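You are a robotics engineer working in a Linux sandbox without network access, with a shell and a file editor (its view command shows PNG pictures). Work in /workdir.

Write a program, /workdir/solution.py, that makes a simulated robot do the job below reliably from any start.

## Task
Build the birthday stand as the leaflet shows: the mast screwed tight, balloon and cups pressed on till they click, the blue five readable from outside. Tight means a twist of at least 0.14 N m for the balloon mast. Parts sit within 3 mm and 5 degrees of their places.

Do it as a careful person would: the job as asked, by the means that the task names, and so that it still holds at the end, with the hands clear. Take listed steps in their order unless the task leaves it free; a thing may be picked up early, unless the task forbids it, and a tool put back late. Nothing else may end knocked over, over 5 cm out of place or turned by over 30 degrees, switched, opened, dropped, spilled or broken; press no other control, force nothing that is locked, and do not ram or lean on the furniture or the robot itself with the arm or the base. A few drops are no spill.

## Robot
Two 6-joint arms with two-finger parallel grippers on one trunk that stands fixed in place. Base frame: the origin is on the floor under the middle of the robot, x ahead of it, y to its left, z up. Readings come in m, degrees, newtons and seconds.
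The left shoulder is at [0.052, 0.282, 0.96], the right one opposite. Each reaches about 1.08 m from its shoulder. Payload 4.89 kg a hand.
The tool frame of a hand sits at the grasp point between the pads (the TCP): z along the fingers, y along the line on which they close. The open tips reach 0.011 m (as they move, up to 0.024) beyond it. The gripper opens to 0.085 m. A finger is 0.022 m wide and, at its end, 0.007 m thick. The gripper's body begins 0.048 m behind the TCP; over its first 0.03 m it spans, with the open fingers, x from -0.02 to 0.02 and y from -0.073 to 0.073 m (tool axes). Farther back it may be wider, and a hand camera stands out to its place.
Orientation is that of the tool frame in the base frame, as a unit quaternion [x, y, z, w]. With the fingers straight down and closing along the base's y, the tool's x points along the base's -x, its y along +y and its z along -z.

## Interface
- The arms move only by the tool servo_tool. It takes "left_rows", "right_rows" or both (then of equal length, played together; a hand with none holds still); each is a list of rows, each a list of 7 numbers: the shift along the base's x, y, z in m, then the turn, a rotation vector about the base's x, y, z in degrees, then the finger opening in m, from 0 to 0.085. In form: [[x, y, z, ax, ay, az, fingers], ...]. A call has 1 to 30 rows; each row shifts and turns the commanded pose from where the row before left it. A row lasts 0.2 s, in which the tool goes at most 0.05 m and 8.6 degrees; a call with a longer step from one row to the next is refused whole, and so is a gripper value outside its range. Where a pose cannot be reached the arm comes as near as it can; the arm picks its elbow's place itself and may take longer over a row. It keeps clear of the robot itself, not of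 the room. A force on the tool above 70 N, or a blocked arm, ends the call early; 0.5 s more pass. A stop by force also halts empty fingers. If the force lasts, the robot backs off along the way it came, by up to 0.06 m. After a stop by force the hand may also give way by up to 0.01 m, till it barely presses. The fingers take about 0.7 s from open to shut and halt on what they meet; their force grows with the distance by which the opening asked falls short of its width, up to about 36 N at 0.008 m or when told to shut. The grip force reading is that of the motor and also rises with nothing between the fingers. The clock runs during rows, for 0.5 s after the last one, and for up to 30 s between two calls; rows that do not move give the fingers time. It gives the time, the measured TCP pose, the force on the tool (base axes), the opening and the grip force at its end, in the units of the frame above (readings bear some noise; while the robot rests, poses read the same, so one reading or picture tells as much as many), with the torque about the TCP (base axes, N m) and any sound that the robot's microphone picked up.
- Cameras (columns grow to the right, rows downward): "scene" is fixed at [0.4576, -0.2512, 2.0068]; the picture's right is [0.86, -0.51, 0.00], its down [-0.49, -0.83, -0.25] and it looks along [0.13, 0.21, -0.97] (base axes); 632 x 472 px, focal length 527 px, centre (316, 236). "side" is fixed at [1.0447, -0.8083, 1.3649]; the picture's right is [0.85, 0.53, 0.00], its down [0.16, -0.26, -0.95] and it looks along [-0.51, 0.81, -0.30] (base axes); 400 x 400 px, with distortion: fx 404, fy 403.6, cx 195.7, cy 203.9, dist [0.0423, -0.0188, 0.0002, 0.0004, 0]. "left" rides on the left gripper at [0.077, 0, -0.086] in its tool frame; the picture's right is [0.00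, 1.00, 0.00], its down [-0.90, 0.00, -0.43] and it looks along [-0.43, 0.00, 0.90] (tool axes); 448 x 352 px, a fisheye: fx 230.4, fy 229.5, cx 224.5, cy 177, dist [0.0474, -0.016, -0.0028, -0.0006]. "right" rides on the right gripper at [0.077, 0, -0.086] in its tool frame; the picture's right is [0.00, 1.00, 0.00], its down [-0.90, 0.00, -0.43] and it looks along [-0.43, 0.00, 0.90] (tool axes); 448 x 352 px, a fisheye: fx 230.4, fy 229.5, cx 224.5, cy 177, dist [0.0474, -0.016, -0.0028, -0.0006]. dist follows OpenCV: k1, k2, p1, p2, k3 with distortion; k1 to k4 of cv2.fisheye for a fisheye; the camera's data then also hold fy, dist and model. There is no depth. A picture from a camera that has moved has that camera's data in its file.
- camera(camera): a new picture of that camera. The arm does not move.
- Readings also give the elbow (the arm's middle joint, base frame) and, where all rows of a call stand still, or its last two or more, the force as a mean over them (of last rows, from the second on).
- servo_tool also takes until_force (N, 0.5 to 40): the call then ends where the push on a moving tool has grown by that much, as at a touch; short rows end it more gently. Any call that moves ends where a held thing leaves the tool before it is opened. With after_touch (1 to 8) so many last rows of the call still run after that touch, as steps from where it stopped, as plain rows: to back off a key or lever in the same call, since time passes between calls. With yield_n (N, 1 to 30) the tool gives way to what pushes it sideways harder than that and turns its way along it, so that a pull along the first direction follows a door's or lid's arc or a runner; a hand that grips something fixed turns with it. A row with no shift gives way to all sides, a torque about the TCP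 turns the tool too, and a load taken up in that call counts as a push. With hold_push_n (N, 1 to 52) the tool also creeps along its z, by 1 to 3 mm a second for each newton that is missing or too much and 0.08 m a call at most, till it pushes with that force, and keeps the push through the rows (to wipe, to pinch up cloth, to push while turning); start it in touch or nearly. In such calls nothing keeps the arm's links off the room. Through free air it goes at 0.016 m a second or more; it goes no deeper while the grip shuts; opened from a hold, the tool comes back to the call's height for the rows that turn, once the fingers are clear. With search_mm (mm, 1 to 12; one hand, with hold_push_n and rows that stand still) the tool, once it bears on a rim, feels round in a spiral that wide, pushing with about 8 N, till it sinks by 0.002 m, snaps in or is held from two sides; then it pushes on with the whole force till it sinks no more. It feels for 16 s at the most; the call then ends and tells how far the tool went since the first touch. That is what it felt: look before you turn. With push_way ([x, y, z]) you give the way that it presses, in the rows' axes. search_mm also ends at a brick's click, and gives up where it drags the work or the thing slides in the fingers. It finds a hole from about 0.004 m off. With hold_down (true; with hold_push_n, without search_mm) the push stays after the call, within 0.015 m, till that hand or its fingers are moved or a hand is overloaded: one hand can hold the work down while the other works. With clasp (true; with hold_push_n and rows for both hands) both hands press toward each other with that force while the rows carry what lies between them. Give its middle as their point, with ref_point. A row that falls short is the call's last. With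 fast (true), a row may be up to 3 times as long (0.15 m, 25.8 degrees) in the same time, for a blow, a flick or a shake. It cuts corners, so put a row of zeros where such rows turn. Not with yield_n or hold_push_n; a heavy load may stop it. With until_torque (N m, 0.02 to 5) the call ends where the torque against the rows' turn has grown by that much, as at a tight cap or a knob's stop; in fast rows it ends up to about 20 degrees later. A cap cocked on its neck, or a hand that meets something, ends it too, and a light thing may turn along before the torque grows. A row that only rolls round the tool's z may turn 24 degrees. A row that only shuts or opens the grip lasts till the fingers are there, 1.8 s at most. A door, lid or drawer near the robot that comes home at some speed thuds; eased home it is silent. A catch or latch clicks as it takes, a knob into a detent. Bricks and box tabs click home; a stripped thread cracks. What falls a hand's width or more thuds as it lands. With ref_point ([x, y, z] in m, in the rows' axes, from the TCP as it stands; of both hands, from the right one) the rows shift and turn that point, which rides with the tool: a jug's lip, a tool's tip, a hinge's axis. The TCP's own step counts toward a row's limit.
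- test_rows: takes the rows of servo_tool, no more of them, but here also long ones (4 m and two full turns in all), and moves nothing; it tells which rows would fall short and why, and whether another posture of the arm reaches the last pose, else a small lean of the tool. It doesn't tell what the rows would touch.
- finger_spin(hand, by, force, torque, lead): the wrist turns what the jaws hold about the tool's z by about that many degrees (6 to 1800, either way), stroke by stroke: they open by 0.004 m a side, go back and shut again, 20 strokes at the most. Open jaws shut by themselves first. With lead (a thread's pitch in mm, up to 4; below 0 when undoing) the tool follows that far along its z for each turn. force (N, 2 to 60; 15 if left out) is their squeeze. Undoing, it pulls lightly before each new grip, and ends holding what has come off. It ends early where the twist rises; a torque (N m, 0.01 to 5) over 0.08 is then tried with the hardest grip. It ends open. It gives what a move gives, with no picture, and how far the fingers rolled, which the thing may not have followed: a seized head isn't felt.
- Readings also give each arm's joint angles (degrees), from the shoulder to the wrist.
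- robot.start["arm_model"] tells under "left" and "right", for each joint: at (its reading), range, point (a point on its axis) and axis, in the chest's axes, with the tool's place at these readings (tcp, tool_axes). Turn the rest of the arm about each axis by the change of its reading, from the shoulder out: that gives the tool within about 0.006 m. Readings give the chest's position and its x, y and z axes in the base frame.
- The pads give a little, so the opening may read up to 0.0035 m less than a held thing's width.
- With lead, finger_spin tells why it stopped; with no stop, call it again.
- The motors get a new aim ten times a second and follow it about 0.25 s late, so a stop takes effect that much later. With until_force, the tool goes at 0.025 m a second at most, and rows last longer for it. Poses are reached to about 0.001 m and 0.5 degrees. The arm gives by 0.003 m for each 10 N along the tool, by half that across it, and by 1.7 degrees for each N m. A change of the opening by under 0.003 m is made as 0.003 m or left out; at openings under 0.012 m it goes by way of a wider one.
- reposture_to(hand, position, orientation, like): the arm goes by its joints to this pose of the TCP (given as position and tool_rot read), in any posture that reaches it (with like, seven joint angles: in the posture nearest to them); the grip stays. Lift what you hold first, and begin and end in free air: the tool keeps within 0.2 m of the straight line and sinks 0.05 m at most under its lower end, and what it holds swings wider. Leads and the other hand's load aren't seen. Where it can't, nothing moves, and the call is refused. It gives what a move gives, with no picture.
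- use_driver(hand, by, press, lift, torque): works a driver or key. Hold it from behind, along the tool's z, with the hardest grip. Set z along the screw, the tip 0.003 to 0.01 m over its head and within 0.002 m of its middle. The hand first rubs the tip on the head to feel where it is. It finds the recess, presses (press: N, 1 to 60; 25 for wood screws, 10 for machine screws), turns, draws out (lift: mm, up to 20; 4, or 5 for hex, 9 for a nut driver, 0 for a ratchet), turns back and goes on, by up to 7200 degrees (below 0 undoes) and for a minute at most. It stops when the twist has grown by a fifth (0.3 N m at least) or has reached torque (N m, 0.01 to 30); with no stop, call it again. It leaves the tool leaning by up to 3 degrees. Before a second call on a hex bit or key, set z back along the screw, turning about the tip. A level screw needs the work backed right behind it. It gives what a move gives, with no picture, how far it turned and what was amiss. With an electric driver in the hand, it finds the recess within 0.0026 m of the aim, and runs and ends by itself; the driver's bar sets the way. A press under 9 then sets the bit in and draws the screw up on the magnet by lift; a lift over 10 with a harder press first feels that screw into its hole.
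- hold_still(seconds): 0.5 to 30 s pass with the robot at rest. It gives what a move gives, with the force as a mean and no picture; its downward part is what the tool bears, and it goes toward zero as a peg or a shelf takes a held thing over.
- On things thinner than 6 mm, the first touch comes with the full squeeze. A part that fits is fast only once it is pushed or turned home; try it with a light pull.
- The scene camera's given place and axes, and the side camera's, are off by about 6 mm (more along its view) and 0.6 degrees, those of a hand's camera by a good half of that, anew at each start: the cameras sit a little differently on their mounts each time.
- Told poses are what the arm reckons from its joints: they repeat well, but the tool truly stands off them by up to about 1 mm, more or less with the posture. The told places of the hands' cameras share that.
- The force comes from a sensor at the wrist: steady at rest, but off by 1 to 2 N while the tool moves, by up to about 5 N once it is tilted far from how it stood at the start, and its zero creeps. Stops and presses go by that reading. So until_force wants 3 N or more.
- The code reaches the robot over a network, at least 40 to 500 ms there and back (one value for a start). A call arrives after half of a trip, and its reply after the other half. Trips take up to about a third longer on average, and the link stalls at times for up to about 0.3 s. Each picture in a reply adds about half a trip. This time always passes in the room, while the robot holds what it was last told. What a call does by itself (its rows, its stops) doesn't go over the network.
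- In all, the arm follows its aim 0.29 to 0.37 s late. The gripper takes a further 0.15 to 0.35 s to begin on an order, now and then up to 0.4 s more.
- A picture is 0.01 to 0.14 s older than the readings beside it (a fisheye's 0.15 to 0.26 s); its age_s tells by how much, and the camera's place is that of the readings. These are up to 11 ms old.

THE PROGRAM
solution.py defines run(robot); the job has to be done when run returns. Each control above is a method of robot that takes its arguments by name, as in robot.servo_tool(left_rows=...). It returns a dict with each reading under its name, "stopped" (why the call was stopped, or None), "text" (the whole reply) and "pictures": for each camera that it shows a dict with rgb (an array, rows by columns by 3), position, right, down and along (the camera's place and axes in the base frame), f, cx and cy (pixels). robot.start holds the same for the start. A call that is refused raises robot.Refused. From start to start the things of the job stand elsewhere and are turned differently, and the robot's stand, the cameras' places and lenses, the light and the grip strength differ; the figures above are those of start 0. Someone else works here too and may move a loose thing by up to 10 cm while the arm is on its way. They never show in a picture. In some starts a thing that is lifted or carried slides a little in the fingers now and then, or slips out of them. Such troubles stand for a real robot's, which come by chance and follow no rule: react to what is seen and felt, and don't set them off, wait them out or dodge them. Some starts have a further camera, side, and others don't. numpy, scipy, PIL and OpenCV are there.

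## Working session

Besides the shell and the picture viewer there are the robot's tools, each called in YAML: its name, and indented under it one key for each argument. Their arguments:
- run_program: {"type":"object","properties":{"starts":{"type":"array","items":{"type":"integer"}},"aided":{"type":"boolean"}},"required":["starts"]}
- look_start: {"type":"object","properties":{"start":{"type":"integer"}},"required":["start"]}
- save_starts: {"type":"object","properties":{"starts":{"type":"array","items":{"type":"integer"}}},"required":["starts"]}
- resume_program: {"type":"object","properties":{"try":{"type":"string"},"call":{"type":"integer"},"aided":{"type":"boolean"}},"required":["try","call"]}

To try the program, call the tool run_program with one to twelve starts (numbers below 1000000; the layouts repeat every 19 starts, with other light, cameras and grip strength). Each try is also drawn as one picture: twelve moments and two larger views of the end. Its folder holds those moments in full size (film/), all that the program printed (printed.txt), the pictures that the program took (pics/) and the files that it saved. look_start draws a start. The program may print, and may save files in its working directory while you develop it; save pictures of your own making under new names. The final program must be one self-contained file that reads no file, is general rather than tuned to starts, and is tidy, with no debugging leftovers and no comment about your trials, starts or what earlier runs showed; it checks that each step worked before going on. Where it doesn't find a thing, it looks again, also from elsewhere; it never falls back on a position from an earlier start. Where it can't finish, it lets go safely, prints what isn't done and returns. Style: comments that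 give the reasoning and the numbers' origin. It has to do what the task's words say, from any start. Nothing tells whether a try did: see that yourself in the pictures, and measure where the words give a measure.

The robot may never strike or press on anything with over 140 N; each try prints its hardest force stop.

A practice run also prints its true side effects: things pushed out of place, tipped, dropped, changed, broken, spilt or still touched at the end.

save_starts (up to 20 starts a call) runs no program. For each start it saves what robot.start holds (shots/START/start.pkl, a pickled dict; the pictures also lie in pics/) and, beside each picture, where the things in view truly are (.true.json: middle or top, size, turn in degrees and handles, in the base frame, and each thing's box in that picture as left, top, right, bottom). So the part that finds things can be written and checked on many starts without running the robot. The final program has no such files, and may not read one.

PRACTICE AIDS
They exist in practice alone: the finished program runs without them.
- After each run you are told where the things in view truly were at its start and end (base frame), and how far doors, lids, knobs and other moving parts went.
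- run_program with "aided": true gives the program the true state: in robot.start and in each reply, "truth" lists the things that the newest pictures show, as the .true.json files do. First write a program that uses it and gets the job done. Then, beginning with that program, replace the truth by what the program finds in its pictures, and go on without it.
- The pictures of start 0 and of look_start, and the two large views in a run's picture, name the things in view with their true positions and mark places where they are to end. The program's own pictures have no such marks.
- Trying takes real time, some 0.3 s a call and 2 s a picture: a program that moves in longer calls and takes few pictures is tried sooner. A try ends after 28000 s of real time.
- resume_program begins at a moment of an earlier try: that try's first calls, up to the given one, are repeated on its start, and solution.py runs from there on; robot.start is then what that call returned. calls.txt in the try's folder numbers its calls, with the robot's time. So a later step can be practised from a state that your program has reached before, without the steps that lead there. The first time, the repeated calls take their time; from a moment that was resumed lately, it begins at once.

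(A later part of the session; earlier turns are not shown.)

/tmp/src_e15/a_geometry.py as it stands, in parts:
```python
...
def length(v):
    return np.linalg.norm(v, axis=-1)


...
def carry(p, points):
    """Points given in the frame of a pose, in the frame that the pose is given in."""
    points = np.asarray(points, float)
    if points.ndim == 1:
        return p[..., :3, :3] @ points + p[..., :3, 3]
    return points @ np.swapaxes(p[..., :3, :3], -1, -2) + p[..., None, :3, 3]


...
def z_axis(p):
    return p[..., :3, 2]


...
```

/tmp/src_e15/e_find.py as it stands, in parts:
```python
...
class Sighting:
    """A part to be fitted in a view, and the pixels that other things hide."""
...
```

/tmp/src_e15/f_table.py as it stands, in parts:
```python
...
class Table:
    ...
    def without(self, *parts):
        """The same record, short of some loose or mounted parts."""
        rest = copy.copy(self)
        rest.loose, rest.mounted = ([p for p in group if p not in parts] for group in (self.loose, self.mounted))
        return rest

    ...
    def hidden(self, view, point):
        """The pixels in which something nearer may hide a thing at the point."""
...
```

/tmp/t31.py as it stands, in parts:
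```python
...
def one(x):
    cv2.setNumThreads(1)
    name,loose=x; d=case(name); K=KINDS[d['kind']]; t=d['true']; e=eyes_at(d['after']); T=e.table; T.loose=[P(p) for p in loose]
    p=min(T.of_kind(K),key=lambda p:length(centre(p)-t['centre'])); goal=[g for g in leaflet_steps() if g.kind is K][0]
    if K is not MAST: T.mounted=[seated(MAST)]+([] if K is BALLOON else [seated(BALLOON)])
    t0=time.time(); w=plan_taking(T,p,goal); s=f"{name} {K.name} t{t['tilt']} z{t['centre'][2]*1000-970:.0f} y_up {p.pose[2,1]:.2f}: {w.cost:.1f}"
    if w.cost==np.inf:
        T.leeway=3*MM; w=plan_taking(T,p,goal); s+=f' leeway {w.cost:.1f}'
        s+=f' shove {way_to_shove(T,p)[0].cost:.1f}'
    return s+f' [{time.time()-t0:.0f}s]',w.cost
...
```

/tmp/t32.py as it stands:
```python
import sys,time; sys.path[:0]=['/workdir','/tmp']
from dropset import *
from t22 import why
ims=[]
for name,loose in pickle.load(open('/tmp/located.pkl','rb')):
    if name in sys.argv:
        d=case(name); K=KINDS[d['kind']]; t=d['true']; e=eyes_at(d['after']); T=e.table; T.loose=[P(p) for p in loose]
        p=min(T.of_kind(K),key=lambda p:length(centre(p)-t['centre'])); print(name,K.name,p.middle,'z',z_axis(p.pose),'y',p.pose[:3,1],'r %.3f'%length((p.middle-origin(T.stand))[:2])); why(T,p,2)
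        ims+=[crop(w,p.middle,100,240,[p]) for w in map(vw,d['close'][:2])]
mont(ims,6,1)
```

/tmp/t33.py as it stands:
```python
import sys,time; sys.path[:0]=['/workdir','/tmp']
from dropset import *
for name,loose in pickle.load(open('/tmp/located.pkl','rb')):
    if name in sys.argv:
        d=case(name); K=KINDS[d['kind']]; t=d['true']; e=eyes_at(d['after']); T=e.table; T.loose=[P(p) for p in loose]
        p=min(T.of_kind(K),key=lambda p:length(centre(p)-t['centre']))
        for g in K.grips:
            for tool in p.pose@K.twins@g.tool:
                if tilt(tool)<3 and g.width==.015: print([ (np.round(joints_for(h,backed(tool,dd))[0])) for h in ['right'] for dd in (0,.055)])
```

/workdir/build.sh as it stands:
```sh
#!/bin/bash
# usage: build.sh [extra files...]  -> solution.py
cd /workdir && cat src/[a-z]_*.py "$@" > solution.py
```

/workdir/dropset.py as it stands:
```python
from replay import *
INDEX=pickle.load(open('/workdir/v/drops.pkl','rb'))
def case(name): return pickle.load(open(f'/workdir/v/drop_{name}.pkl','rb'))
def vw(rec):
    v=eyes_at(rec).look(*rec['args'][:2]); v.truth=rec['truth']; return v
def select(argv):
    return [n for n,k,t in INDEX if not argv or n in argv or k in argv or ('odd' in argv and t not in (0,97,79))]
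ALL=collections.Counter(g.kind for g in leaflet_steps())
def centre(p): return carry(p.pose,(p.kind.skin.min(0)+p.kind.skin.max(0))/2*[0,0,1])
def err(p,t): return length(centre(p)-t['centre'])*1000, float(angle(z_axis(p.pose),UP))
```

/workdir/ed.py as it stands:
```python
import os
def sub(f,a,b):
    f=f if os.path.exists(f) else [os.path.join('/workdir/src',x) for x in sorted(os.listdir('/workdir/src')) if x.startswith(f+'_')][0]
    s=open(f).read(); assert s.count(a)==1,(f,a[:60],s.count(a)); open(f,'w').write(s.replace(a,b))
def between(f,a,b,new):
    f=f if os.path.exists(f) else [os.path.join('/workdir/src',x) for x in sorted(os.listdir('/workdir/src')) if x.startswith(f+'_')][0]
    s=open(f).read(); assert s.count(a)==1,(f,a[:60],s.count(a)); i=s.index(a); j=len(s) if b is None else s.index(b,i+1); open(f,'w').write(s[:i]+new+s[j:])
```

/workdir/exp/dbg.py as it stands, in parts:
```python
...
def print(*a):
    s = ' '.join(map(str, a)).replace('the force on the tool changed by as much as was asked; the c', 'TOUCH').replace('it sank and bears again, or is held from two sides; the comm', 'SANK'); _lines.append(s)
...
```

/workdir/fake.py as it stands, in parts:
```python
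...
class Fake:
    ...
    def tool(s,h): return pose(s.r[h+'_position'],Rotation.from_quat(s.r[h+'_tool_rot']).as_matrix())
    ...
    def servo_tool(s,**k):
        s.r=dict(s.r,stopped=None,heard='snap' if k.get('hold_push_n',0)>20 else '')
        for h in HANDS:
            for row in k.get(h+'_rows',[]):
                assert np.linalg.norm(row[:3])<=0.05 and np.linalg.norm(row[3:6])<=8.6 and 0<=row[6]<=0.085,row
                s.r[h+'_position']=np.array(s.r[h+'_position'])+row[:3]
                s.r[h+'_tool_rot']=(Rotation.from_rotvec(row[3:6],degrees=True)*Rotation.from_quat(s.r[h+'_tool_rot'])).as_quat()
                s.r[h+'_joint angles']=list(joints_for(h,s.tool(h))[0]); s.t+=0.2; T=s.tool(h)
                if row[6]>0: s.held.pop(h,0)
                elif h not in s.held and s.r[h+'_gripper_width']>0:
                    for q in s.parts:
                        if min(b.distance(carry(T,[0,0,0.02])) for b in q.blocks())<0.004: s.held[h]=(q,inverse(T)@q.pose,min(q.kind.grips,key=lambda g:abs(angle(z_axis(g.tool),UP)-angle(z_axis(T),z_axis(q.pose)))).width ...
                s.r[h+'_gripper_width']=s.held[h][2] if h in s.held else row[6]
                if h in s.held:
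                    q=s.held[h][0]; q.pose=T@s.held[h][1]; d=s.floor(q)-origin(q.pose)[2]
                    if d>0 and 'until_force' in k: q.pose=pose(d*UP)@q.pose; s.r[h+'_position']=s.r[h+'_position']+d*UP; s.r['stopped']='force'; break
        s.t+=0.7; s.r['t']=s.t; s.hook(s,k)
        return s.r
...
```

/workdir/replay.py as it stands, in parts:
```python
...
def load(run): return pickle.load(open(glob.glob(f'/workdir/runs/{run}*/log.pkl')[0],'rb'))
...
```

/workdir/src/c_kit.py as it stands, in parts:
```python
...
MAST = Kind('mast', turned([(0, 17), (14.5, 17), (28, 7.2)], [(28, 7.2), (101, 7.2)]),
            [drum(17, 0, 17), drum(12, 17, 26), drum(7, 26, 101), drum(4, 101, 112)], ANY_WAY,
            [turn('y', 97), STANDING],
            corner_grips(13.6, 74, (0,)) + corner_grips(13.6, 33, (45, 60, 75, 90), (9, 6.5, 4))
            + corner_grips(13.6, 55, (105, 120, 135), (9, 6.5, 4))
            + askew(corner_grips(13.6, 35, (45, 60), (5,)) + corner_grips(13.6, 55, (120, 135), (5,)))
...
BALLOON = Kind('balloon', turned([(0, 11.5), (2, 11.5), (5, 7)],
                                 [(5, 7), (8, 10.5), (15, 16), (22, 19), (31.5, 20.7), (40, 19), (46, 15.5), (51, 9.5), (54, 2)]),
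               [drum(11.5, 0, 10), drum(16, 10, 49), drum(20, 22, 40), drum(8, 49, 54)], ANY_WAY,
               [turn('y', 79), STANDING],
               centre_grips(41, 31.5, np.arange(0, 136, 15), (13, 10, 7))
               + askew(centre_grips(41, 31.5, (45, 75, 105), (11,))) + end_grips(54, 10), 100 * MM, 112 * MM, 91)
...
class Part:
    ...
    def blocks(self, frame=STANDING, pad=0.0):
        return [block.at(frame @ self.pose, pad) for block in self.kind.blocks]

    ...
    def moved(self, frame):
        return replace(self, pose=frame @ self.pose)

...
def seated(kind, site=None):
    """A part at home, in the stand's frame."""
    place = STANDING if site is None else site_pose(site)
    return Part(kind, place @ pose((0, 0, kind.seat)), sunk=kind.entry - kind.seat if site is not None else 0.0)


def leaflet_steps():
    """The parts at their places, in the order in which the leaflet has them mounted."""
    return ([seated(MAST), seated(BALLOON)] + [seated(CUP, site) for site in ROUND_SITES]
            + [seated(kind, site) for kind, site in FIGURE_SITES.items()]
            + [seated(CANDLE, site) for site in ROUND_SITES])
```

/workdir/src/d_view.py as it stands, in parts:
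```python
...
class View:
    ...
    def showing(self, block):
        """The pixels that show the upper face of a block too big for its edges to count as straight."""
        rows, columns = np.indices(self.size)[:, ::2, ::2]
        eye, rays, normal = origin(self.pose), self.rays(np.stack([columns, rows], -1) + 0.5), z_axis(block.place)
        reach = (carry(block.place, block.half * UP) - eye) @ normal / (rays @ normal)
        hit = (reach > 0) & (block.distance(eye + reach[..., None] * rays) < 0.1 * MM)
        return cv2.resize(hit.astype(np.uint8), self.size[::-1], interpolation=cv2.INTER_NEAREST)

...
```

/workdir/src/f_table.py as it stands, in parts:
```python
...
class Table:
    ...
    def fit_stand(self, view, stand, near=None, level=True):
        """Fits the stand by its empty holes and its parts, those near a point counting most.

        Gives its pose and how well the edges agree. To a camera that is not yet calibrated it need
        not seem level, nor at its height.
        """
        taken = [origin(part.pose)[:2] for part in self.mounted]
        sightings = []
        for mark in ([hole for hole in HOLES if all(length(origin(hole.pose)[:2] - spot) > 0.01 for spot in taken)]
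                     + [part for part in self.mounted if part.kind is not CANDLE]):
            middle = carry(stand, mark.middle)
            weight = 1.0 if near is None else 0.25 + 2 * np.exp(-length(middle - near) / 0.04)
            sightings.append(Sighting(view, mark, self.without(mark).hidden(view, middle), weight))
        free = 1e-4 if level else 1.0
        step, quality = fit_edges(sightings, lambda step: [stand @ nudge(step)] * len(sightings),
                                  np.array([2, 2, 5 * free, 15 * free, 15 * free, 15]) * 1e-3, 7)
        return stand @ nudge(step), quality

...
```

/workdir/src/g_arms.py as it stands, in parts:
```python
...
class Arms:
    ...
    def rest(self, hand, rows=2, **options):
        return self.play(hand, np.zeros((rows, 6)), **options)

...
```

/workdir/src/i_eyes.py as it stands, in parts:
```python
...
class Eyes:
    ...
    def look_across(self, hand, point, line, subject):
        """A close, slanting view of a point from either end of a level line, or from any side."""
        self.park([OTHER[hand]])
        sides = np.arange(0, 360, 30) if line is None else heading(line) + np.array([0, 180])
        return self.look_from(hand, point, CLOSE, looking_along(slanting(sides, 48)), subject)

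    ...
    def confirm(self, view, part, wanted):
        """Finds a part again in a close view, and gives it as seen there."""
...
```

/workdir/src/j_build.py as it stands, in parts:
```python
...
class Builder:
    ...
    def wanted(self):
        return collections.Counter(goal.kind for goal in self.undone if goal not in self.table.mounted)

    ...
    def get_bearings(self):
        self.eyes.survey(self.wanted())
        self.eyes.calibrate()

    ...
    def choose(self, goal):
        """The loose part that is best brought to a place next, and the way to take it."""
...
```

```bash
cd /workdir && sed -i 's/tilt(tool)<3 and g.width==.015/tilt(tool)<8/' /tmp/t33.py && python3 /tmp/t33.py 31.282 33.361;  python3 /tmp/t32.py 30.328 33.361 34.353 31.282
```

```text
[array([ 16.,  59.,  21.,  77.,  91., 136.]), array([ 16.,  66.,   0.,  63.,  91., 136.])]
[array([ 16.,  59.,  21.,  77.,  91., 136.]), array([ 16.,  66.,   0.,  63.,  91., 136.])]
[array([ 16.,  59.,  21.,  77.,  91., -44.]), array([ 16.,  66.,   0.,  63.,  91., -44.])]
[array([ 16.,  59.,  21.,  77.,  91., -44.]), array([ 16.,  66.,   0.,  63.,  91., -44.])]
[array([ 14.,  50.,  39.,  87.,  91., 134.]), array([ 14.,  51.,  28.,  77.,  91., 134.])]
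[array([ 14.,  50.,  39.,  87.,  91., 134.]), array([ 14.,  51.,  28.,  77.,  91., 134.])]
[array([ 14.,  50.,  39.,  87.,  91., -46.]), array([ 14.,  51.,  28.,  77.,  91., -46.])]
[array([ 14.,  50.,  39.,  87.,  91., -46.]), array([ 14.,  51.,  28.,  77.,  91., -46.])]
[array([  14.,   43.,   52.,   93.,   90., -158.]), array([  14.,   43.,   43.,   85.,   90., -158.])]
[array([14., 43., 52., 93., 90., 22.]), array([14., 43., 43., 85., 90., 22.])]
[array([  15.,   36.,   64.,  100.,   90., -156.]), array([  15.,   35.,   58.,   92.,   90., -156.])]
[array([ 15.,  36.,  64., 100.,  90.,  24.]), array([15., 35., 58., 92., 90., 24.])]
30.328 heart [ 0.706 -0.019  1.014] z [0.738 0.615 0.277] y [ 0.65  -0.759 -0.048] r 0.090
  -9.8 left w12 pitch 91 skew 0 h 3 tilt 17 table 25.4 obst -9.8 boards -0.6 leaf 30.0
  -10.6 left w12 pitch 120 skew 0 h 4 tilt 46 table 26.2 obst -10.6 boards 0.2 leaf 30.0
31.282 star [ 0.811 -0.093  0.978] z [-0.498 -0.866  0.036] y [0.037 0.021 0.999] r 0.179
  -7.2 right w43 pitch 90 skew 0 h 42 tilt 2 table 1.8 obst 17.2 boards -7.2 leaf 30.0
  -9.4 right w43 pitch 60 skew 0 h 40 tilt 28 table -2.5 obst -9.4 boards -7.1 leaf 30.0
33.361 five [ 0.741 -0.1    0.977] z [-0.988  0.154  0.001] y [0.002 0.002 1.   ] r 0.146
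  -7.9 right w15 pitch 91 skew 0 h 3 tilt 1 table 1.6 obst -7.9 boards 14.6 leaf 30.0
  -10.3 left w26 pitch 90 skew 0 h 53 tilt 0 table 1.7 obst -10.3 boards -7.4 leaf 30.0
34.353 heart [ 0.704 -0.153  0.976] z [ 0.026 -1.     0.001] y [0.001 0.001 1.   ] r 0.145
  -4.9 right w41 pitch 120 skew 0 h 47 tilt 30 table -3.6 obst -4.9 boards -4.9 leaf 30.0
  -9.7 left w15 pitch 91 skew 0 h 3 tilt 1 table 1.3 obst 15.2 boards -9.7 leaf 30.0
```

```bash
cd /workdir && python3 - <<'EOF'
s=open('/tmp/t31.py').read()
s=s.replace("    if K is not MAST: T.mounted=[seated(MAST)]+([] if K is BALLOON else [seated(BALLOON)])\n",
"""    steps=leaflet_steps(); i=[g.kind for g in steps].index(K); T.mounted=[g for g in steps[:i] if length((g.moved(T.stand).middle-p.middle)[:2])>0.035]
    T.loose=[q for q in T.loose if q.kind in [g.kind for g in steps[i:]]]
""")
open('/tmp/t31.py','w').write(s)
EOF
python3 /tmp/t31.py
```

```text
30.328 heart t73 z41 y_up -0.05: inf leeway inf shove inf [10s]
30.445 candle t90 z24 y_up 0.00: inf leeway inf shove -3.8 [7s]
31.282 star t90 z6 y_up 1.00: inf leeway inf shove -5.6 [2s]
31.350 five t59 z24 y_up -0.80: 22.7 [0s]
33.238 cup t62 z14 y_up -0.89: 17.3 [3s]
34.353 heart t90 z6 y_up 1.00: inf leeway inf shove inf [5s]
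34.389 five t59 z24 y_up 0.80: 20.2 [0s]
35.200 cup t38 z37 y_up 0.56: 17.1 [4s]
35.348 five t90 z32 y_up 1.00: inf leeway inf shove inf [6s]
35.471 candle t86 z27 y_up 0.93: inf leeway 10.2 shove -4.0 [13s]
36.397 five t56 z24 y_up -0.83: 20.8 [1s]
37.382 five t90 z6 y_up -1.00: 19.6 [0s]
37.422 candle t90 z7 y_up -0.00: inf leeway inf shove -0.1 [5s]
73 [ 2.  0.  1.  3. inf  4. inf  0. 10.  6.  0.  0. inf 23.  6.  6.  3.  1.  0.  9.  2.  2.  0.  0.  7.  0.  3. 17.  2.  2.  9.  6.  7.  0.  0.  0.  0.  9. inf 20.  0.  0.
  0.  6.  2. 17.  0.  2. inf  0.  0. 10.  7.  2.  0.  0.  3.  2. 21.  1.  0.  0.  6.  2.  0.  0.  0.  7.  4. 20. inf  0.  0.]
```

```bash
cd /workdir && ls /tmp/leaf*.pkl | head -3; ./build.sh && (time timeout 500 python3 fake.py 0 2>&1 | tail -8); ./build.sh exp/dbg.py
```

```text
/tmp/leaf0.pkl
/tmp/leaf1.pkl
/tmp/leaf10.pkl
  File "solution.py", line 1965, in get_bearings
  File "solution.py", line 1711, in survey
  File "solution.py", line 1076, in find_stand
  File "solution.py", line 1060, in fit_stand
  File "solution.py", line 1036, in hidden
  File "solution.py", line 1019, in boards
  File "solution.py", line 125, in at
ValueError: matmul: Input operand 0 does not have enough dimensions (has 0, gufunc core with signature (n?,k),(k,m?)->(n?,m?) requires 1)
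real	0m0.625s
user	0m0.727s
sys	0m0.096s
```

```bash
cd /workdir && python3 - <<'EOF'
from ed import *
sub('f',"""            middle = carry(stand, mark.middle)
            weight = 1.0 if near is None else 0.25 + 2 * np.exp(-length(middle - near) / 0.04)
            sightings.append(Sighting(view, mark, self.without(mark).hidden(view, middle), weight))
""","""            middle, rest = carry(stand, mark.middle), self.without(mark)
            rest.stand = stand
            weight = 1.0 if near is None else 0.25 + 2 * np.exp(-length(middle - near) / 0.04)
            sightings.append(Sighting(view, mark, rest.hidden(view, middle), weight))
""")
EOF
./build.sh && (time timeout 560 python3 fake.py 0 2>&1 | tail -8); ./build.sh exp/dbg.py
```

```text
Trying again: the balloon is not where it was seen.
Trying again: the balloon is not where it was seen.
Trying again: no balloon is to be seen.
Trying again: the balloon is not where it was seen.
Trying again: the balloon is not where it was seen.
Trying again: the balloon is not where it was seen.
Giving up: too many attempts have failed.
Not done: balloon, cup, cup, cup, cup, cup, star, heart, five, candle, candle, candle, candle, candle.
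real	4m3.500s
user	4m2.056s
sys	0m0.583s
```

```bash
cd /workdir && ./build.sh && cat > /tmp/t34.py <<'EOF'
import sys; sys.argv=['x']; __name__='m'
exec(open('/workdir/fake.py').read())
f=Fake(0); b=Builder(f); b.get_bearings(); goal=b.undone[1]
print([ (q.kind.name,q.middle) for q in f.parts if q.kind is BALLOON], b.table.level)
part,way=b.choose(goal); print(part.middle,part.score,way.cost,z_axis(part.pose))
v=b.eyes.look_across(way.hand,part.middle,way.tool[:3,1],part)
h=b.table.without(part).hidden(v,part.middle)
cv2.imwrite('/workdir/v/a.png',np.hstack([v.rgb[...,::-1],np.dstack([v.shown['balloon']*255,h*120,v.showing(b.table.leaflet.blocks()[0])*120])]).astype(np.uint8))
print(b.eyes.confirm(v,part,b.wanted()).middle)
EOF
python3 /tmp/t34.py 2>&1 | tail -5
```

```text
[('balloon', array([ 0.86337051, -0.05398684,  0.99058659]))] 0.9703361364944643
[ 0.8632479  -0.05387725  0.99092273] 0.8948565413543341 1.5708641974708066 [-0.6697406  -0.71766249  0.190809  ]
[ 0.86348674 -0.05395947  0.99092273]
```

```bash
cd /workdir && (timeout 60 python3 -u fake.py 0 2>&1 | head -5)
```

```text
Trying again: the balloon is not home.
Trying again: the balloon is not where it was seen.
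Trying again: the balloon is not where it was seen.
```

```bash
cd /workdir && sed -i "s/k.get('hold_push_n',0)>20/k.get('hold_push_n',0)>12/" fake.py && (time timeout 400 python3 -u fake.py 0 2>&1 | head -8); ./build.sh exp/dbg.py
```

```text
Trying again: no cup is to be seen.
Trying again: no cup is to be seen.
Trying again: no cup is to be seen.
Trying again: no cup is to be seen.
Trying again: no cup is to be seen.
Trying again: no cup is to be seen.
Trying again: no cup is to be seen.
Trying again: no cup is to be seen.
real	4m44.023s
user	4m2.247s
sys	0m1.490s
```

```bash
cd /workdir && python3 -c "
import pickle,collections
for n in range(5): print(collections.Counter(k for k,p in pickle.load(open(f'/tmp/loose{n}.pkl','rb'))))"; cat /tmp/t6.py | head -40
```

```text
Counter({'candle': 5, 'cup': 4, 'mast': 1, 'balloon': 1, 'star': 1, 'heart': 1, 'five': 1})
Counter({'cup': 5, 'candle': 5, 'mast': 1, 'balloon': 1, 'star': 1, 'heart': 1, 'five': 1})
Counter({'cup': 5, 'candle': 4, 'mast': 1, 'balloon': 1, 'star': 1, 'heart': 1, 'five': 1})
Counter({'cup': 5, 'candle': 5, 'mast': 1, 'balloon': 1, 'star': 1, 'five': 1})
Counter({'candle': 4, 'cup': 2, 'mast': 1, 'balloon': 1, 'star': 1, 'heart': 1, 'five': 1})
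import sys,time; sys.path[:0]=['/workdir']
from data import *
import collections
W={MAST:1,BALLOON:1,CUP:5,STAR:1,HEART:1,FIVE:1,CANDLE:5}
cam=sys.argv[1]; bad=[]; sc=collections.defaultdict(list); er=collections.defaultdict(list); tt=[]
for n in range(59):
    v=startview(n,cam); S=standof(n); tb=Table(0.97); tb.stand=S; v.read_colours(origin(S)-0.026*UP)
    F=guess_stand(v,origin(S),0.03)
    if F is not None:
        F,q=tb.fit_stand(v,F); sc['stand'].append(q); sc['nostand'].append(tb.fit_stand(v,F@turn('z',18))[1])
        if q>0.3: v.pose=pose(origin(S)-origin(F))@v.pose; er['standyaw'].append(abs(heading((inverse(S)@F)[:3,0])))
    tb.stand=S; t0=time.time()
    if cam=='scene': tb.find_leaflet(v); LL=tb.leaflet; sc['leaf'].append(LL.score); pickle.dump(LL.pose,open(f'/tmp/leaf{n}.pkl','wb'))
    else: tb.leaflet=Part(LEAFLET,pickle.load(open(f'/tmp/leaf{n}.pkl','rb')))
    0 and v.cover([b.at(STANDING,0.004).skin(0.05) for b in [box((-215,-3,-1),(215,305,0)).at(tb.leaflet.pose@turn('x',60))]])
    tb.note(tb.spot(v,W,origin(S),0.55),W); tb.find_racks(v); tt.append(time.time()-t0)
    if cam=='scene': pickle.dump({i:tb.racks[k].pose for i,k in enumerate(RACKS) if k in tb.racks},open(f'/tmp/racks{n}.pkl','wb')); pickle.dump([(p.kind.name,p.pose) for p in tb.loose],open(f'/tmp/loose{n}.pkl','wb'))
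    if len(tb.racks)<2 and cam=='scene': print(n,'racks',len(tb.racks))
    T=[t for t in things(n) if 'stand' not in t['name']]; used=set()
    for p in tb.loose:
        c=[(length(np.array(t['centre'])[:2]-p.middle[:2]),i) for i,t in enumerate(T) if NAMES[t['name']]==p.kind.name]
        d,i=min(c)
        if d<0.025 and i not in used:
            used.add(i); sc[p.kind.name].append(p.score); er[p.kind.name].append(d*1000)
            if abs(p.pose[2,2]-p.kind.rests[0][2,2])>0.1: bad.append((n,'rest '+p.kind.name,v,p.middle,[p]))
        else: bad.append((n,'FALSE %s %.2f'%(p.kind.name,p.score),v,p.middle,[p]))
    for i,t in enumerate(T):
        ring=v.project(np.array(t['centre'])+circle(0.02,8))
        if i not in used and v.open_at(ring).all(): bad.append((n,'miss '+NAMES[t['name']],v,np.array(t['centre']),[]))
for k in sc: print(k,len(sc[k]),np.percentile(sc[k],[0,5,50,100]),np.percentile(er[k],[50,95,100]) if er[k] else '')
print('yaw',np.percentile(er['standyaw'],[50,95,100]),'t',np.mean(tt),len(bad),collections.Counter(' '.join(b[1].split()[:2]) for b in bad))
bad=bad[:48]
if bad: mont([crop(v,m,35,180,ps) for n,s,v,m,ps in bad],8,1,labels=[f'{b[0]} {b[1]}' for b in bad])
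```

run_program:
  starts: [60,61,62,63,64,65,66,67]
  aided: true

```text
start 60: the program ran to its end; ended at 1630 s after 751 calls; force stops 0; side effects: none; picture: runs/027_start60/film.png
truly, at the start (base frame, m): birthday stand middle [0.611, -0.033, 0.989], turned -44.0 degrees; birthday candle middle [0.391, 0.056, 1.021], turned -45.0 degrees; birthday candle middle [0.431, 0.095, 1.021], turned -45.0 degrees; birthday candle middle [0.47, 0.135, 1.021], turned -45.0 degrees; birthday candle middle [0.51, 0.175, 1.021], turned -45.0 degrees; birthday candle middle [0.549, 0.214, 1.021], turned -45.0 degrees; wooden five middle [0.766, -0.107, 1.004], turned 98.0 degrees; wooden heart middle [0.719, -0.216, 1.003], turned -46.0 degrees; wooden star middle [0.755, -0.181, 1.004], turned -46.0 degrees; candle cup middle [0.736, 0.071, 0.985], turned 179.0 degrees; candle cup middle [0.614, 0.276, 0.985], turned 2.0 degrees; candle cup middle [0.332, 0.062, 0.985], turned 98.0 degrees; candle cup middle [0.833, -0.035, 0.985], turned -10.0 degrees; candle cup middle [0.396, 0.157, 0.985], turned -35.0 degrees; balloon mast middle [0.819, -0.234, 0.982], turned -90.0 degrees; wooden balloon middle [0.92, -0.113, 0.989], turned -171.0 degrees
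truly, at the end (base frame, m): birthday stand middle [0.628, -0.03, 0.989], turned -47.0 degrees; birthday candle middle [0.707, -0.076, 1.044], turned -39.0 degrees; birthday candle middle [0.536, -0.041, 1.044], turned -32.0 degrees; birthday candle middle [0.609, -0.12, 1.044], turned 164.0 degrees; birthday candle middle [0.695, 0.032, 1.044], turned 162.0 degrees; birthday candle middle [0.589, 0.053, 1.044], turned -141.0 degrees; wooden five middle [0.56, -0.093, 1.015], turned -47.0 degrees; wooden heart middle [0.646, 0.059, 1.009], turned 169.0 degrees; wooden star middle [0.719, -0.02, 1.01], turned -83.0 degrees; candle cup middle [0.536, -0.041, 0.997], turned 50.0 degrees; candle cup middle [0.695, 0.032, 0.998], turned -1.0 degrees; candle cup middle [0.589, 0.053, 0.997], turned -104.0 degrees; candle cup middle [0.609, -0.121, 0.997], turned -22.0 degrees; candle cup middle [0.708, -0.076, 0.997], turned -137.0 degrees; balloon mast middle [0.628, -0.03, 1.052], turned 127.0 degrees; wooden balloon middle [0.628, -0.03, 1.123], turned -136.0 degrees
1 retries; The birthday stand is built. ; real 1210

start 61: the program ran to its end; ended at 2062 s after 946 calls; force stops 0; side effects: none; picture: runs/027_start61/film.png
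truly, at the start (base frame, m): birthday stand middle [0.646, -0.034, 0.989], turned -44.0 degrees; birthday candle middle [0.391, 0.056, 1.021], turned -45.0 degrees; birthday candle middle [0.431, 0.095, 1.021], turned -45.0 degrees; birthday candle middle [0.47, 0.135, 1.021], turned -45.0 degrees; birthday candle middle [0.51, 0.175, 1.021], turned -45.0 degrees; birthday candle middle [0.549, 0.214, 1.021], turned -45.0 degrees; wooden five middle [0.555, -0.172, 1.004], turned -67.0 degrees; wooden heart middle [0.743, -0.187, 1.003], turned -42.0 degrees; wooden star middle [0.776, -0.15, 1.004], turned -42.0 degrees; candle cup middle [0.33, 0.096, 0.985], turned -124.0 degrees; candle cup middle [0.404, -0.041, 0.985], turned 48.0 degrees; candle cup middle [0.483, 0.23, 0.985], turned 31.0 degrees; candle cup middle [0.477, -0.088, 0.985], turned -19.0 degrees; candle cup middle [0.569, 0.314, 0.985], turned -101.0 degrees; balloon mast middle [0.781, -0.315, 0.982], turned 4.0 degrees; wooden balloon middle [0.913, -0.15, 0.989], turned -145.0 degrees
truly, at the end (base frame, m): birthday stand middle [0.64, -0.034, 0.989], turned -45.0 degrees; birthday candle middle [0.625, -0.125, 1.044], turned -96.0 degrees; birthday candle middle [0.549, -0.049, 1.044], turned -168.0 degrees; birthday candle middle [0.722, -0.075, 1.044], turned -40.0 degrees; birthday candle middle [0.597, 0.048, 1.044], turned -93.0 degrees; birthday candle middle [0.705, 0.031, 1.044], turned -171.0 degrees; wooden five middle [0.575, -0.098, 1.015], turned -45.0 degrees; wooden heart middle [0.654, 0.057, 1.009], turned 171.0 degrees; wooden star middle [0.731, -0.019, 1.01], turned 100.0 degrees; candle cup middle [0.549, -0.049, 0.998], turned 113.0 degrees; candle cup middle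 [0.705, 0.032, 0.998], turned 38.0 degrees; candle cup middle [0.722, -0.075, 0.998], turned 179.0 degrees; candle cup middle [0.598, 0.048, 0.998], turned 53.0 degrees; candle cup middle [0.626, -0.125, 0.998], turned 28.0 degrees; balloon mast middle [0.64, -0.034, 1.052], turned 116.0 degrees; wooden balloon middle [0.64, -0.034, 1.123], turned 148.0 degrees
8 retries; The birthday stand is built. ; real 1512

start 62: the program ran to its end; ended at 1855 s after 906 calls; force stops 1, the hardest at 70 N; side effects: none; picture: runs/027_start62/film.png
truly, at the start (base frame, m): birthday stand middle [0.692, 0.051, 0.989], turned -45.0 degrees; birthday candle middle [0.462, 0.127, 1.021], turned -45.0 degrees; birthday candle middle [0.501, 0.166, 1.021], turned -45.0 degrees; birthday candle middle [0.541, 0.206, 1.021], turned -45.0 degrees; birthday candle middle [0.581, 0.245, 1.021], turned -45.0 degrees; birthday candle middle [0.62, 0.285, 1.021], turned -45.0 degrees; wooden five middle [0.85, 0.107, 1.004], turned 57.0 degrees; wooden heart middle [0.76, -0.139, 1.003], turned -54.0 degrees; wooden star middle [0.801, -0.109, 1.004], turned -54.0 degrees; candle cup middle [0.525, -0.002, 0.985], turned 96.0 degrees; candle cup middle [0.576, -0.047, 0.985], turned 53.0 degrees; candle cup middle [0.696, 0.299, 0.985], turned 143.0 degrees; candle cup middle [0.404, 0.159, 0.985], turned -87.0 degrees; candle cup middle [0.523, 0.291, 0.985], turned 118.0 degrees; balloon mast middle [1.005, -0.029, 0.982], turned -50.0 degrees; wooden balloon middle [0.906, -0.088, 0.989], turned 151.0 degrees
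truly, at the end (base frame, m): birthday stand middle [0.66, 0.04, 0.989], turned -56.0 degrees; birthday candle middle [0.568, 0.042, 1.044], turned -25.0 degrees; birthday candle middle [0.733, -0.015, 1.044], turned -142.0 degrees; birthday candle middle [0.63, -0.046, 1.044], turned 49.0 degrees; birthday candle middle [0.634, 0.129, 1.044], turned -169.0 degrees; birthday candle middle [0.736, 0.093, 1.044], turned -77.0 degrees; wooden five middle [0.585, -0.012, 1.015], turned -55.0 degrees; wooden heart middle [0.691, 0.127, 1.009], turned 160.0 degrees; wooden star middle [0.753, 0.038, 1.01], turned 89.0 degrees; candle cup middle [0.736, 0.092, 0.998], turned 88.0 degrees; candle cup middle [0.733, -0.016, 0.998], turned 74.0 degrees; candle cup middle [0.63, -0.046, 0.997], turned -46.0 degrees; candle cup middle [0.634, 0.128, 0.997], turned -66.0 degrees; candle cup middle [0.568, 0.043, 0.997], turned 144.0 degrees; balloon mast middle [0.66, 0.04, 1.052], turned -40.0 degrees; wooden balloon middle [0.66, 0.04, 1.123], turned -114.0 degrees
7 retries; The birthday stand is built. ; real 1441

start 63: the program ran to its end; ended at 2282 s after 1064 calls; force stops 0; side effects: none; picture: runs/027_start63/film.png
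truly, at the start (base frame, m): birthday stand middle [0.635, -0.03, 0.989], turned -45.0 degrees; birthday candle middle [0.408, 0.042, 1.021], turned -42.0 degrees; birthday candle middle [0.445, 0.084, 1.021], turned -42.0 degrees; birthday candle middle [0.482, 0.126, 1.021], turned -42.0 degrees; birthday candle middle [0.52, 0.168, 1.021], turned -42.0 degrees; birthday candle middle [0.557, 0.209, 1.021], turned -42.0 degrees; wooden five middle [0.574, -0.18, 1.004], turned -2.0 degrees; wooden heart middle [0.723, -0.237, 1.003], turned -50.0 degrees; wooden star middle [0.761, -0.205, 1.004], turned -50.0 degrees; candle cup middle [0.691, 0.15, 0.985], turned -145.0 degrees; candle cup middle [0.567, 0.3, 0.985], turned 91.0 degrees; candle cup middle [0.609, 0.21, 0.989], turned -31.0 degrees; candle cup middle [0.39, -0.02, 0.985], turned -87.0 degrees; candle cup middle [0.752, 0.079, 0.985], turned -88.0 degrees; balloon mast middle [0.908, -0.014, 0.982], turned 68.0 degrees; wooden balloon middle [0.876, -0.128, 0.989], turned 22.0 degrees
truly, at the end (base frame, m): birthday stand middle [0.635, -0.03, 0.989], turned -45.0 degrees; birthday candle middle [0.593, 0.052, 1.044], turned -133.0 degrees; birthday candle middle [0.544, -0.044, 1.044], turned -169.0 degrees; birthday candle middle [0.7, 0.035, 1.044], turned 36.0 degrees; birthday candle middle [0.717, -0.071, 1.044], turned -38.0 degrees; birthday candle middle [0.62, -0.12, 1.044], turned 170.0 degrees; wooden five middle [0.57, -0.095, 1.015], turned -45.0 degrees; wooden heart middle [0.649, 0.061, 1.009], turned -9.0 degrees; wooden star middle [0.726, -0.015, 1.01], turned 100.0 degrees; candle cup middle [0.544, -0.044, 0.997], turned 76.0 degrees; candle cup middle [0.593,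 0.052, 0.997], turned 163.0 degrees; candle cup middle [0.62, -0.121, 0.997], turned 145.0 degrees; candle cup middle [0.717, -0.071, 0.998], turned 143.0 degrees; candle cup middle [0.7, 0.035, 0.998], turned 3.0 degrees; balloon mast middle [0.635, -0.03, 1.052], turned -129.0 degrees; wooden balloon middle [0.635, -0.03, 1.123], turned 120.0 degrees
13 retries; The birthday stand is built. ; real 1850

start 64: the program ran to its end; ended at 2195 s after 1135 calls; force stops 0; side effects: none; picture: runs/027_start64/film.png
truly, at the start (base frame, m): birthday stand middle [0.704, -0.041, 0.989], turned -43.0 degrees; birthday candle middle [0.462, 0.056, 1.021], turned -45.0 degrees; birthday candle middle [0.501, 0.095, 1.021], turned -45.0 degrees; birthday candle middle [0.541, 0.135, 1.021], turned -45.0 degrees; birthday candle middle [0.581, 0.175, 1.021], turned -45.0 degrees; birthday candle middle [0.62, 0.214, 1.021], turned -45.0 degrees; wooden five middle [0.838, -0.273, 1.004], turned -157.0 degrees; wooden heart middle [0.877, -0.124, 1.003], turned -49.0 degrees; wooden star middle [0.915, -0.091, 1.004], turned -49.0 degrees; candle cup middle [0.501, 0.016, 0.99], turned -45.0 degrees; candle cup middle [0.511, 0.187, 0.985], turned 122.0 degrees; candle cup middle [0.765, 0.176, 0.985], turned 156.0 degrees; candle cup middle [0.422, 0.113, 0.985], turned -13.0 degrees; candle cup middle [0.443, -0.007, 0.985], turned 20.0 degrees; balloon mast middle [0.86, 0.053, 0.982], turned 70.0 degrees; wooden balloon middle [0.929, -0.276, 0.989], turned -111.0 degrees
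truly, at the end (base frame, m): birthday stand middle [0.705, -0.031, 0.989], turned -46.0 degrees; birthday candle middle [0.689, -0.122, 1.044], turned 58.0 degrees; birthday candle middle [0.665, 0.051, 1.044], turned 7.0 degrees; birthday candle middle [0.614, -0.044, 1.044], turned -170.0 degrees; birthday candle middle [0.787, -0.075, 1.044], turned 17.0 degrees; birthday candle middle [0.771, 0.033, 1.044], turned -64.0 degrees; wooden five middle [0.639, -0.095, 1.015], turned -47.0 degrees; wooden heart middle [0.721, 0.059, 1.009], turned -10.0 degrees; wooden star middle [0.796, -0.019, 1.01], turned -82.0 degrees; candle cup middle [0.786, -0.075, 0.998], turned -81.0 degrees; candle cup middle [0.771, 0.032, 0.997], turned 75.0 degrees; candle cup middle [0.665, 0.051, 0.998], turned -164.0 degrees; candle cup middle [0.689, -0.122, 0.998], turned -18.0 degrees; candle cup middle [0.614, -0.044, 0.997], turned -152.0 degrees; balloon mast middle [0.705, -0.031, 1.052], turned -174.0 degrees; wooden balloon middle [0.705, -0.031, 1.123], turned 148.0 degrees
15 retries; The birthday stand is built. ; real 1591

start 65: the program ran to its end; ended at 1534 s after 757 calls; force stops 0; side effects: none; picture: runs/027_start65/film.png
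truly, at the start (base frame, m): birthday stand middle [0.622, -0.047, 0.989], turned -51.0 degrees; birthday candle middle [0.391, 0.056, 1.021], turned -45.0 degrees; birthday candle middle [0.431, 0.095, 1.021], turned -45.0 degrees; birthday candle middle [0.47, 0.135, 1.021], turned -45.0 degrees; birthday candle middle [0.51, 0.175, 1.021], turned -45.0 degrees; birthday candle middle [0.549, 0.214, 1.021], turned -45.0 degrees; wooden five middle [0.862, -0.064, 1.004], turned 9.0 degrees; wooden heart middle [0.712, -0.232, 1.003], turned -38.0 degrees; wooden star middle [0.743, -0.193, 1.004], turned -38.0 degrees; candle cup middle [0.402, -0.017, 0.985], turned 126.0 degrees; candle cup middle [0.802, 0.057, 0.985], turned -76.0 degrees; candle cup middle [0.49, 0.249, 0.985], turned -161.0 degrees; candle cup middle [0.315, 0.045, 0.985], turned -174.0 degrees; candle cup middle [0.609, 0.338, 0.985], turned 1.0 degrees; balloon mast middle [0.705, 0.166, 0.982], turned 164.0 degrees; wooden balloon middle [0.902, -0.175, 0.989], turned -152.0 degrees
truly, at the end (base frame, m): birthday stand middle [0.619, -0.046, 0.989], turned -50.0 degrees; birthday candle middle [0.69, 0.013, 1.044], turned -19.0 degrees; birthday candle middle [0.585, 0.039, 1.044], turned 93.0 degrees; birthday candle middle [0.528, -0.053, 1.044], turned -10.0 degrees; birthday candle middle [0.698, -0.094, 1.044], turned 109.0 degrees; birthday candle middle [0.597, -0.136, 1.044], turned 17.0 degrees; wooden five middle [0.549, -0.106, 1.015], turned -50.0 degrees; wooden heart middle [0.641, 0.043, 1.009], turned 166.0 degrees; wooden star middle [0.712, -0.04, 1.01], turned 94.0 degrees; candle cup middle [0.585, 0.039, 0.997], turned -33.0 degrees; candle cup middle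 [0.698, -0.095, 0.998], turned -4.0 degrees; candle cup middle [0.528, -0.053, 0.997], turned -140.0 degrees; candle cup middle [0.69, 0.013, 0.997], turned -94.0 degrees; candle cup middle [0.597, -0.136, 0.998], turned -59.0 degrees; balloon mast middle [0.619, -0.046, 1.052], turned -45.0 degrees; wooden balloon middle [0.619, -0.046, 1.123], turned -128.0 degrees
1 retries; The birthday stand is built. ; real 1255

start 66: the program ran to its end; ended at 1440 s after 712 calls; force stops 0; side effects: none; picture: runs/027_start66/film.png
truly, at the start (base frame, m): birthday stand middle [0.636, -0.038, 0.989], turned -47.0 degrees; birthday candle middle [0.413, 0.046, 1.021], turned -42.0 degrees; birthday candle middle [0.45, 0.088, 1.021], turned -42.0 degrees; birthday candle middle [0.488, 0.13, 1.021], turned -42.0 degrees; birthday candle middle [0.525, 0.172, 1.021], turned -42.0 degrees; birthday candle middle [0.562, 0.214, 1.021], turned -42.0 degrees; wooden five middle [0.898, -0.202, 1.004], turned 82.0 degrees; wooden heart middle [0.778, -0.17, 1.003], turned -46.0 degrees; wooden star middle [0.814, -0.135, 1.004], turned -46.0 degrees; candle cup middle [0.378, 0.122, 0.985], turned 36.0 degrees; candle cup middle [0.459, 0.195, 0.985], turned -11.0 degrees; candle cup middle [0.467, -0.09, 0.985], turned -161.0 degrees; candle cup middle [0.356, 0.01, 0.985], turned 71.0 degrees; candle cup middle [0.628, 0.256, 0.985], turned -179.0 degrees; balloon mast middle [0.787, -0.268, 0.982], turned 162.0 degrees; wooden balloon middle [0.886, -0.099, 0.989], turned 157.0 degrees
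truly, at the end (base frame, m): birthday stand middle [0.637, -0.037, 0.989], turned -47.0 degrees; birthday candle middle [0.546, -0.048, 1.044], turned -172.0 degrees; birthday candle middle [0.705, 0.026, 1.044], turned 32.0 degrees; birthday candle middle [0.62, -0.127, 1.044], turned 8.0 degrees; birthday candle middle [0.718, -0.081, 1.044], turned -134.0 degrees; birthday candle middle [0.598, 0.047, 1.044], turned 27.0 degrees; wooden five middle [0.57, -0.099, 1.015], turned -47.0 degrees; wooden heart middle [0.655, 0.054, 1.009], turned -10.0 degrees; wooden star middle [0.729, -0.025, 1.01], turned 96.0 degrees; candle cup middle [0.704, 0.026, 0.997], turned 18.0 degrees; candle cup middle [0.546, -0.048, 0.997], turned -4.0 degrees; candle cup middle [0.718, -0.081, 0.997], turned -145.0 degrees; candle cup middle [0.598, 0.047, 0.997], turned 128.0 degrees; candle cup middle [0.62, -0.127, 0.997], turned -115.0 degrees; balloon mast middle [0.637, -0.037, 1.052], turned 65.0 degrees; wooden balloon middle [0.637, -0.037, 1.123], turned -134.0 degrees
0 retries; The birthday stand is built. ; real 1212

start 67: the program ran to its end; ended at 1855 s after 894 calls; force stops 0; side effects: none; picture: runs/027_start67/film.png
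truly, at the start (base frame, m): birthday stand middle [0.645, -0.027, 0.989], turned -51.0 degrees; birthday candle middle [0.391, 0.056, 1.021], turned -45.0 degrees; birthday candle middle [0.431, 0.095, 1.021], turned -45.0 degrees; birthday candle middle [0.47, 0.135, 1.021], turned -45.0 degrees; birthday candle middle [0.51, 0.175, 1.021], turned -45.0 degrees; birthday candle middle [0.549, 0.214, 1.021], turned -45.0 degrees; wooden five middle [0.513, -0.115, 1.004], turned 137.0 degrees; wooden heart middle [0.721, -0.217, 1.003], turned -50.0 degrees; wooden star middle [0.759, -0.185, 1.004], turned -50.0 degrees; candle cup middle [0.379, 0.124, 0.985], turned -135.0 degrees; candle cup middle [0.442, -0.063, 0.985], turned -174.0 degrees; candle cup middle [0.633, 0.234, 0.985], turned -85.0 degrees; candle cup middle [0.47, 0.218, 0.985], turned -173.0 degrees; candle cup middle [0.683, 0.191, 0.985], turned -12.0 degrees; balloon mast middle [0.873, -0.284, 0.982], turned -146.0 degrees; wooden balloon middle [0.867, -0.125, 0.989], turned 47.0 degrees
truly, at the end (base frame, m): birthday stand middle [0.645, -0.028, 0.989], turned -55.0 degrees; birthday candle middle [0.719, -0.083, 1.044], turned -127.0 degrees; birthday candle middle [0.619, 0.06, 1.044], turned 3.0 degrees; birthday candle middle [0.721, 0.025, 1.044], turned 22.0 degrees; birthday candle middle [0.615, -0.115, 1.044], turned 31.0 degrees; birthday candle middle [0.554, -0.026, 1.044], turned 162.0 degrees; wooden five middle [0.57, -0.08, 1.015], turned -55.0 degrees; wooden heart middle [0.676, 0.059, 1.009], turned 161.0 degrees; wooden star middle [0.737, -0.029, 1.01], turned 90.0 degrees; candle cup middle [0.619, 0.06, 0.998], turned -118.0 degrees; candle cup middle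 [0.719, -0.083, 0.997], turned 101.0 degrees; candle cup middle [0.553, -0.026, 0.998], turned -176.0 degrees; candle cup middle [0.615, -0.115, 0.998], turned -12.0 degrees; candle cup middle [0.721, 0.025, 0.998], turned -38.0 degrees; balloon mast middle [0.645, -0.028, 1.052], turned -63.0 degrees; wooden balloon middle [0.645, -0.028, 1.123], turned -161.0 degrees
5 retries; The birthday stand is built. ; real 1424
```

```bash
cd /workdir && for s in 60 61 62 63 64 65 67; do echo "== $s"; grep -B0 -n -E "Trying|PRESSED" runs/027_start$s/dbg.txt | sed -e 's/Trying again/T/' | cut -c1-130; done
```

```text
== 60
22: #105 PRESSED mast off 1.7
--
26:T: the mast was not yet tight.
--
66: #267 PRESSED cup off 1.5
== 61
2:T: the hand cameras lost sight of the stand.
--
4:T: the hand cameras lost sight of the stand.
--
6:T: the hand cameras lost sight of the stand.
--
8:T: the hand cameras lost sight of the stand.
--
10:T: the hand cameras lost sight of the stand.
--
12:T: the hand cameras lost sight of the stand.
--
14:T: the hand cameras lost sight of the stand.
--
16:T: the hand cameras lost sight of the stand.
--
39: #334 PRESSED mast off 1.4
== 62
2:T: the views of the stand disagree.
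--
4:T: the hand cameras lost sight of the stand.
--
6:T: the hand cameras lost sight of the stand.
--
83: #423 PRESSED cup off 2.7
84:T: the cup is not home.
--
92:T: no clear way to place the cup.
--
94:T: no clear way to place the cup.
--
96:T: the cup has to be taken anew.
== 63
2:T: the views of the stand disagree.
--
10:T: the right arm was stopped on its way: stopped in row 8 (right hand): the held thing left the tool; the commanded pose is now
--
12:T: the mast is not where it was seen.
--
14:T: the mast is not where it was seen.
--
16:T: the mast is not where it was seen.
--
18:T: the mast is not where it was seen.
--
20:T: the mast is not where it was seen.
--
22:T: the mast is not where it was seen.
--
24:T: the mast is not where it was seen.
--
26:T: the mast is not where it was seen.
--
28:T: the mast is not where it was seen.
--
31:T: the views of the mast disagree.
--
33:T: the mast is not where it was seen.
--
116: #719 PRESSED cup off 1.7
== 64
2:T: the hand cameras lost sight of the stand.
--
4:T: the hand cameras lost sight of the stand.
--
6:T: the hand cameras lost sight of the stand.
--
8:T: the hand cameras lost sight of the stand.
--
10:T: the hand cameras lost sight of the stand.
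--
12:T: the hand cameras lost sight of the stand.
--
14:T: the hand cameras lost sight of the stand.
--
16:T: the hand cameras lost sight of the stand.
--
18:T: the hand cameras lost sight of the stand.
--
20:T: the hand cameras lost sight of the stand.
--
22:T: the hand cameras lost sight of the stand.
--
24:T: the hand cameras lost sight of the stand.
--
26:T: the hand cameras lost sight of the stand.
--
28:T: the hand cameras lost sight of the stand.
--
112:T: lifting the cup was stopped: stopped in row 4 (right hand): the held thing left the tool; the commanded pose is now the mea
== 65
2:T: the views of the stand disagree.
== 67
2:T: the views of the stand disagree.
--
4:T: the views of the stand disagree.
--
6:T: the views of the stand disagree.
--
8:T: the views of the stand disagree.
--
89: #452 PRESSED cup off 8.8
90:T: the cup is not home.
--
137: #633 PRESSED heart off 1.6
```

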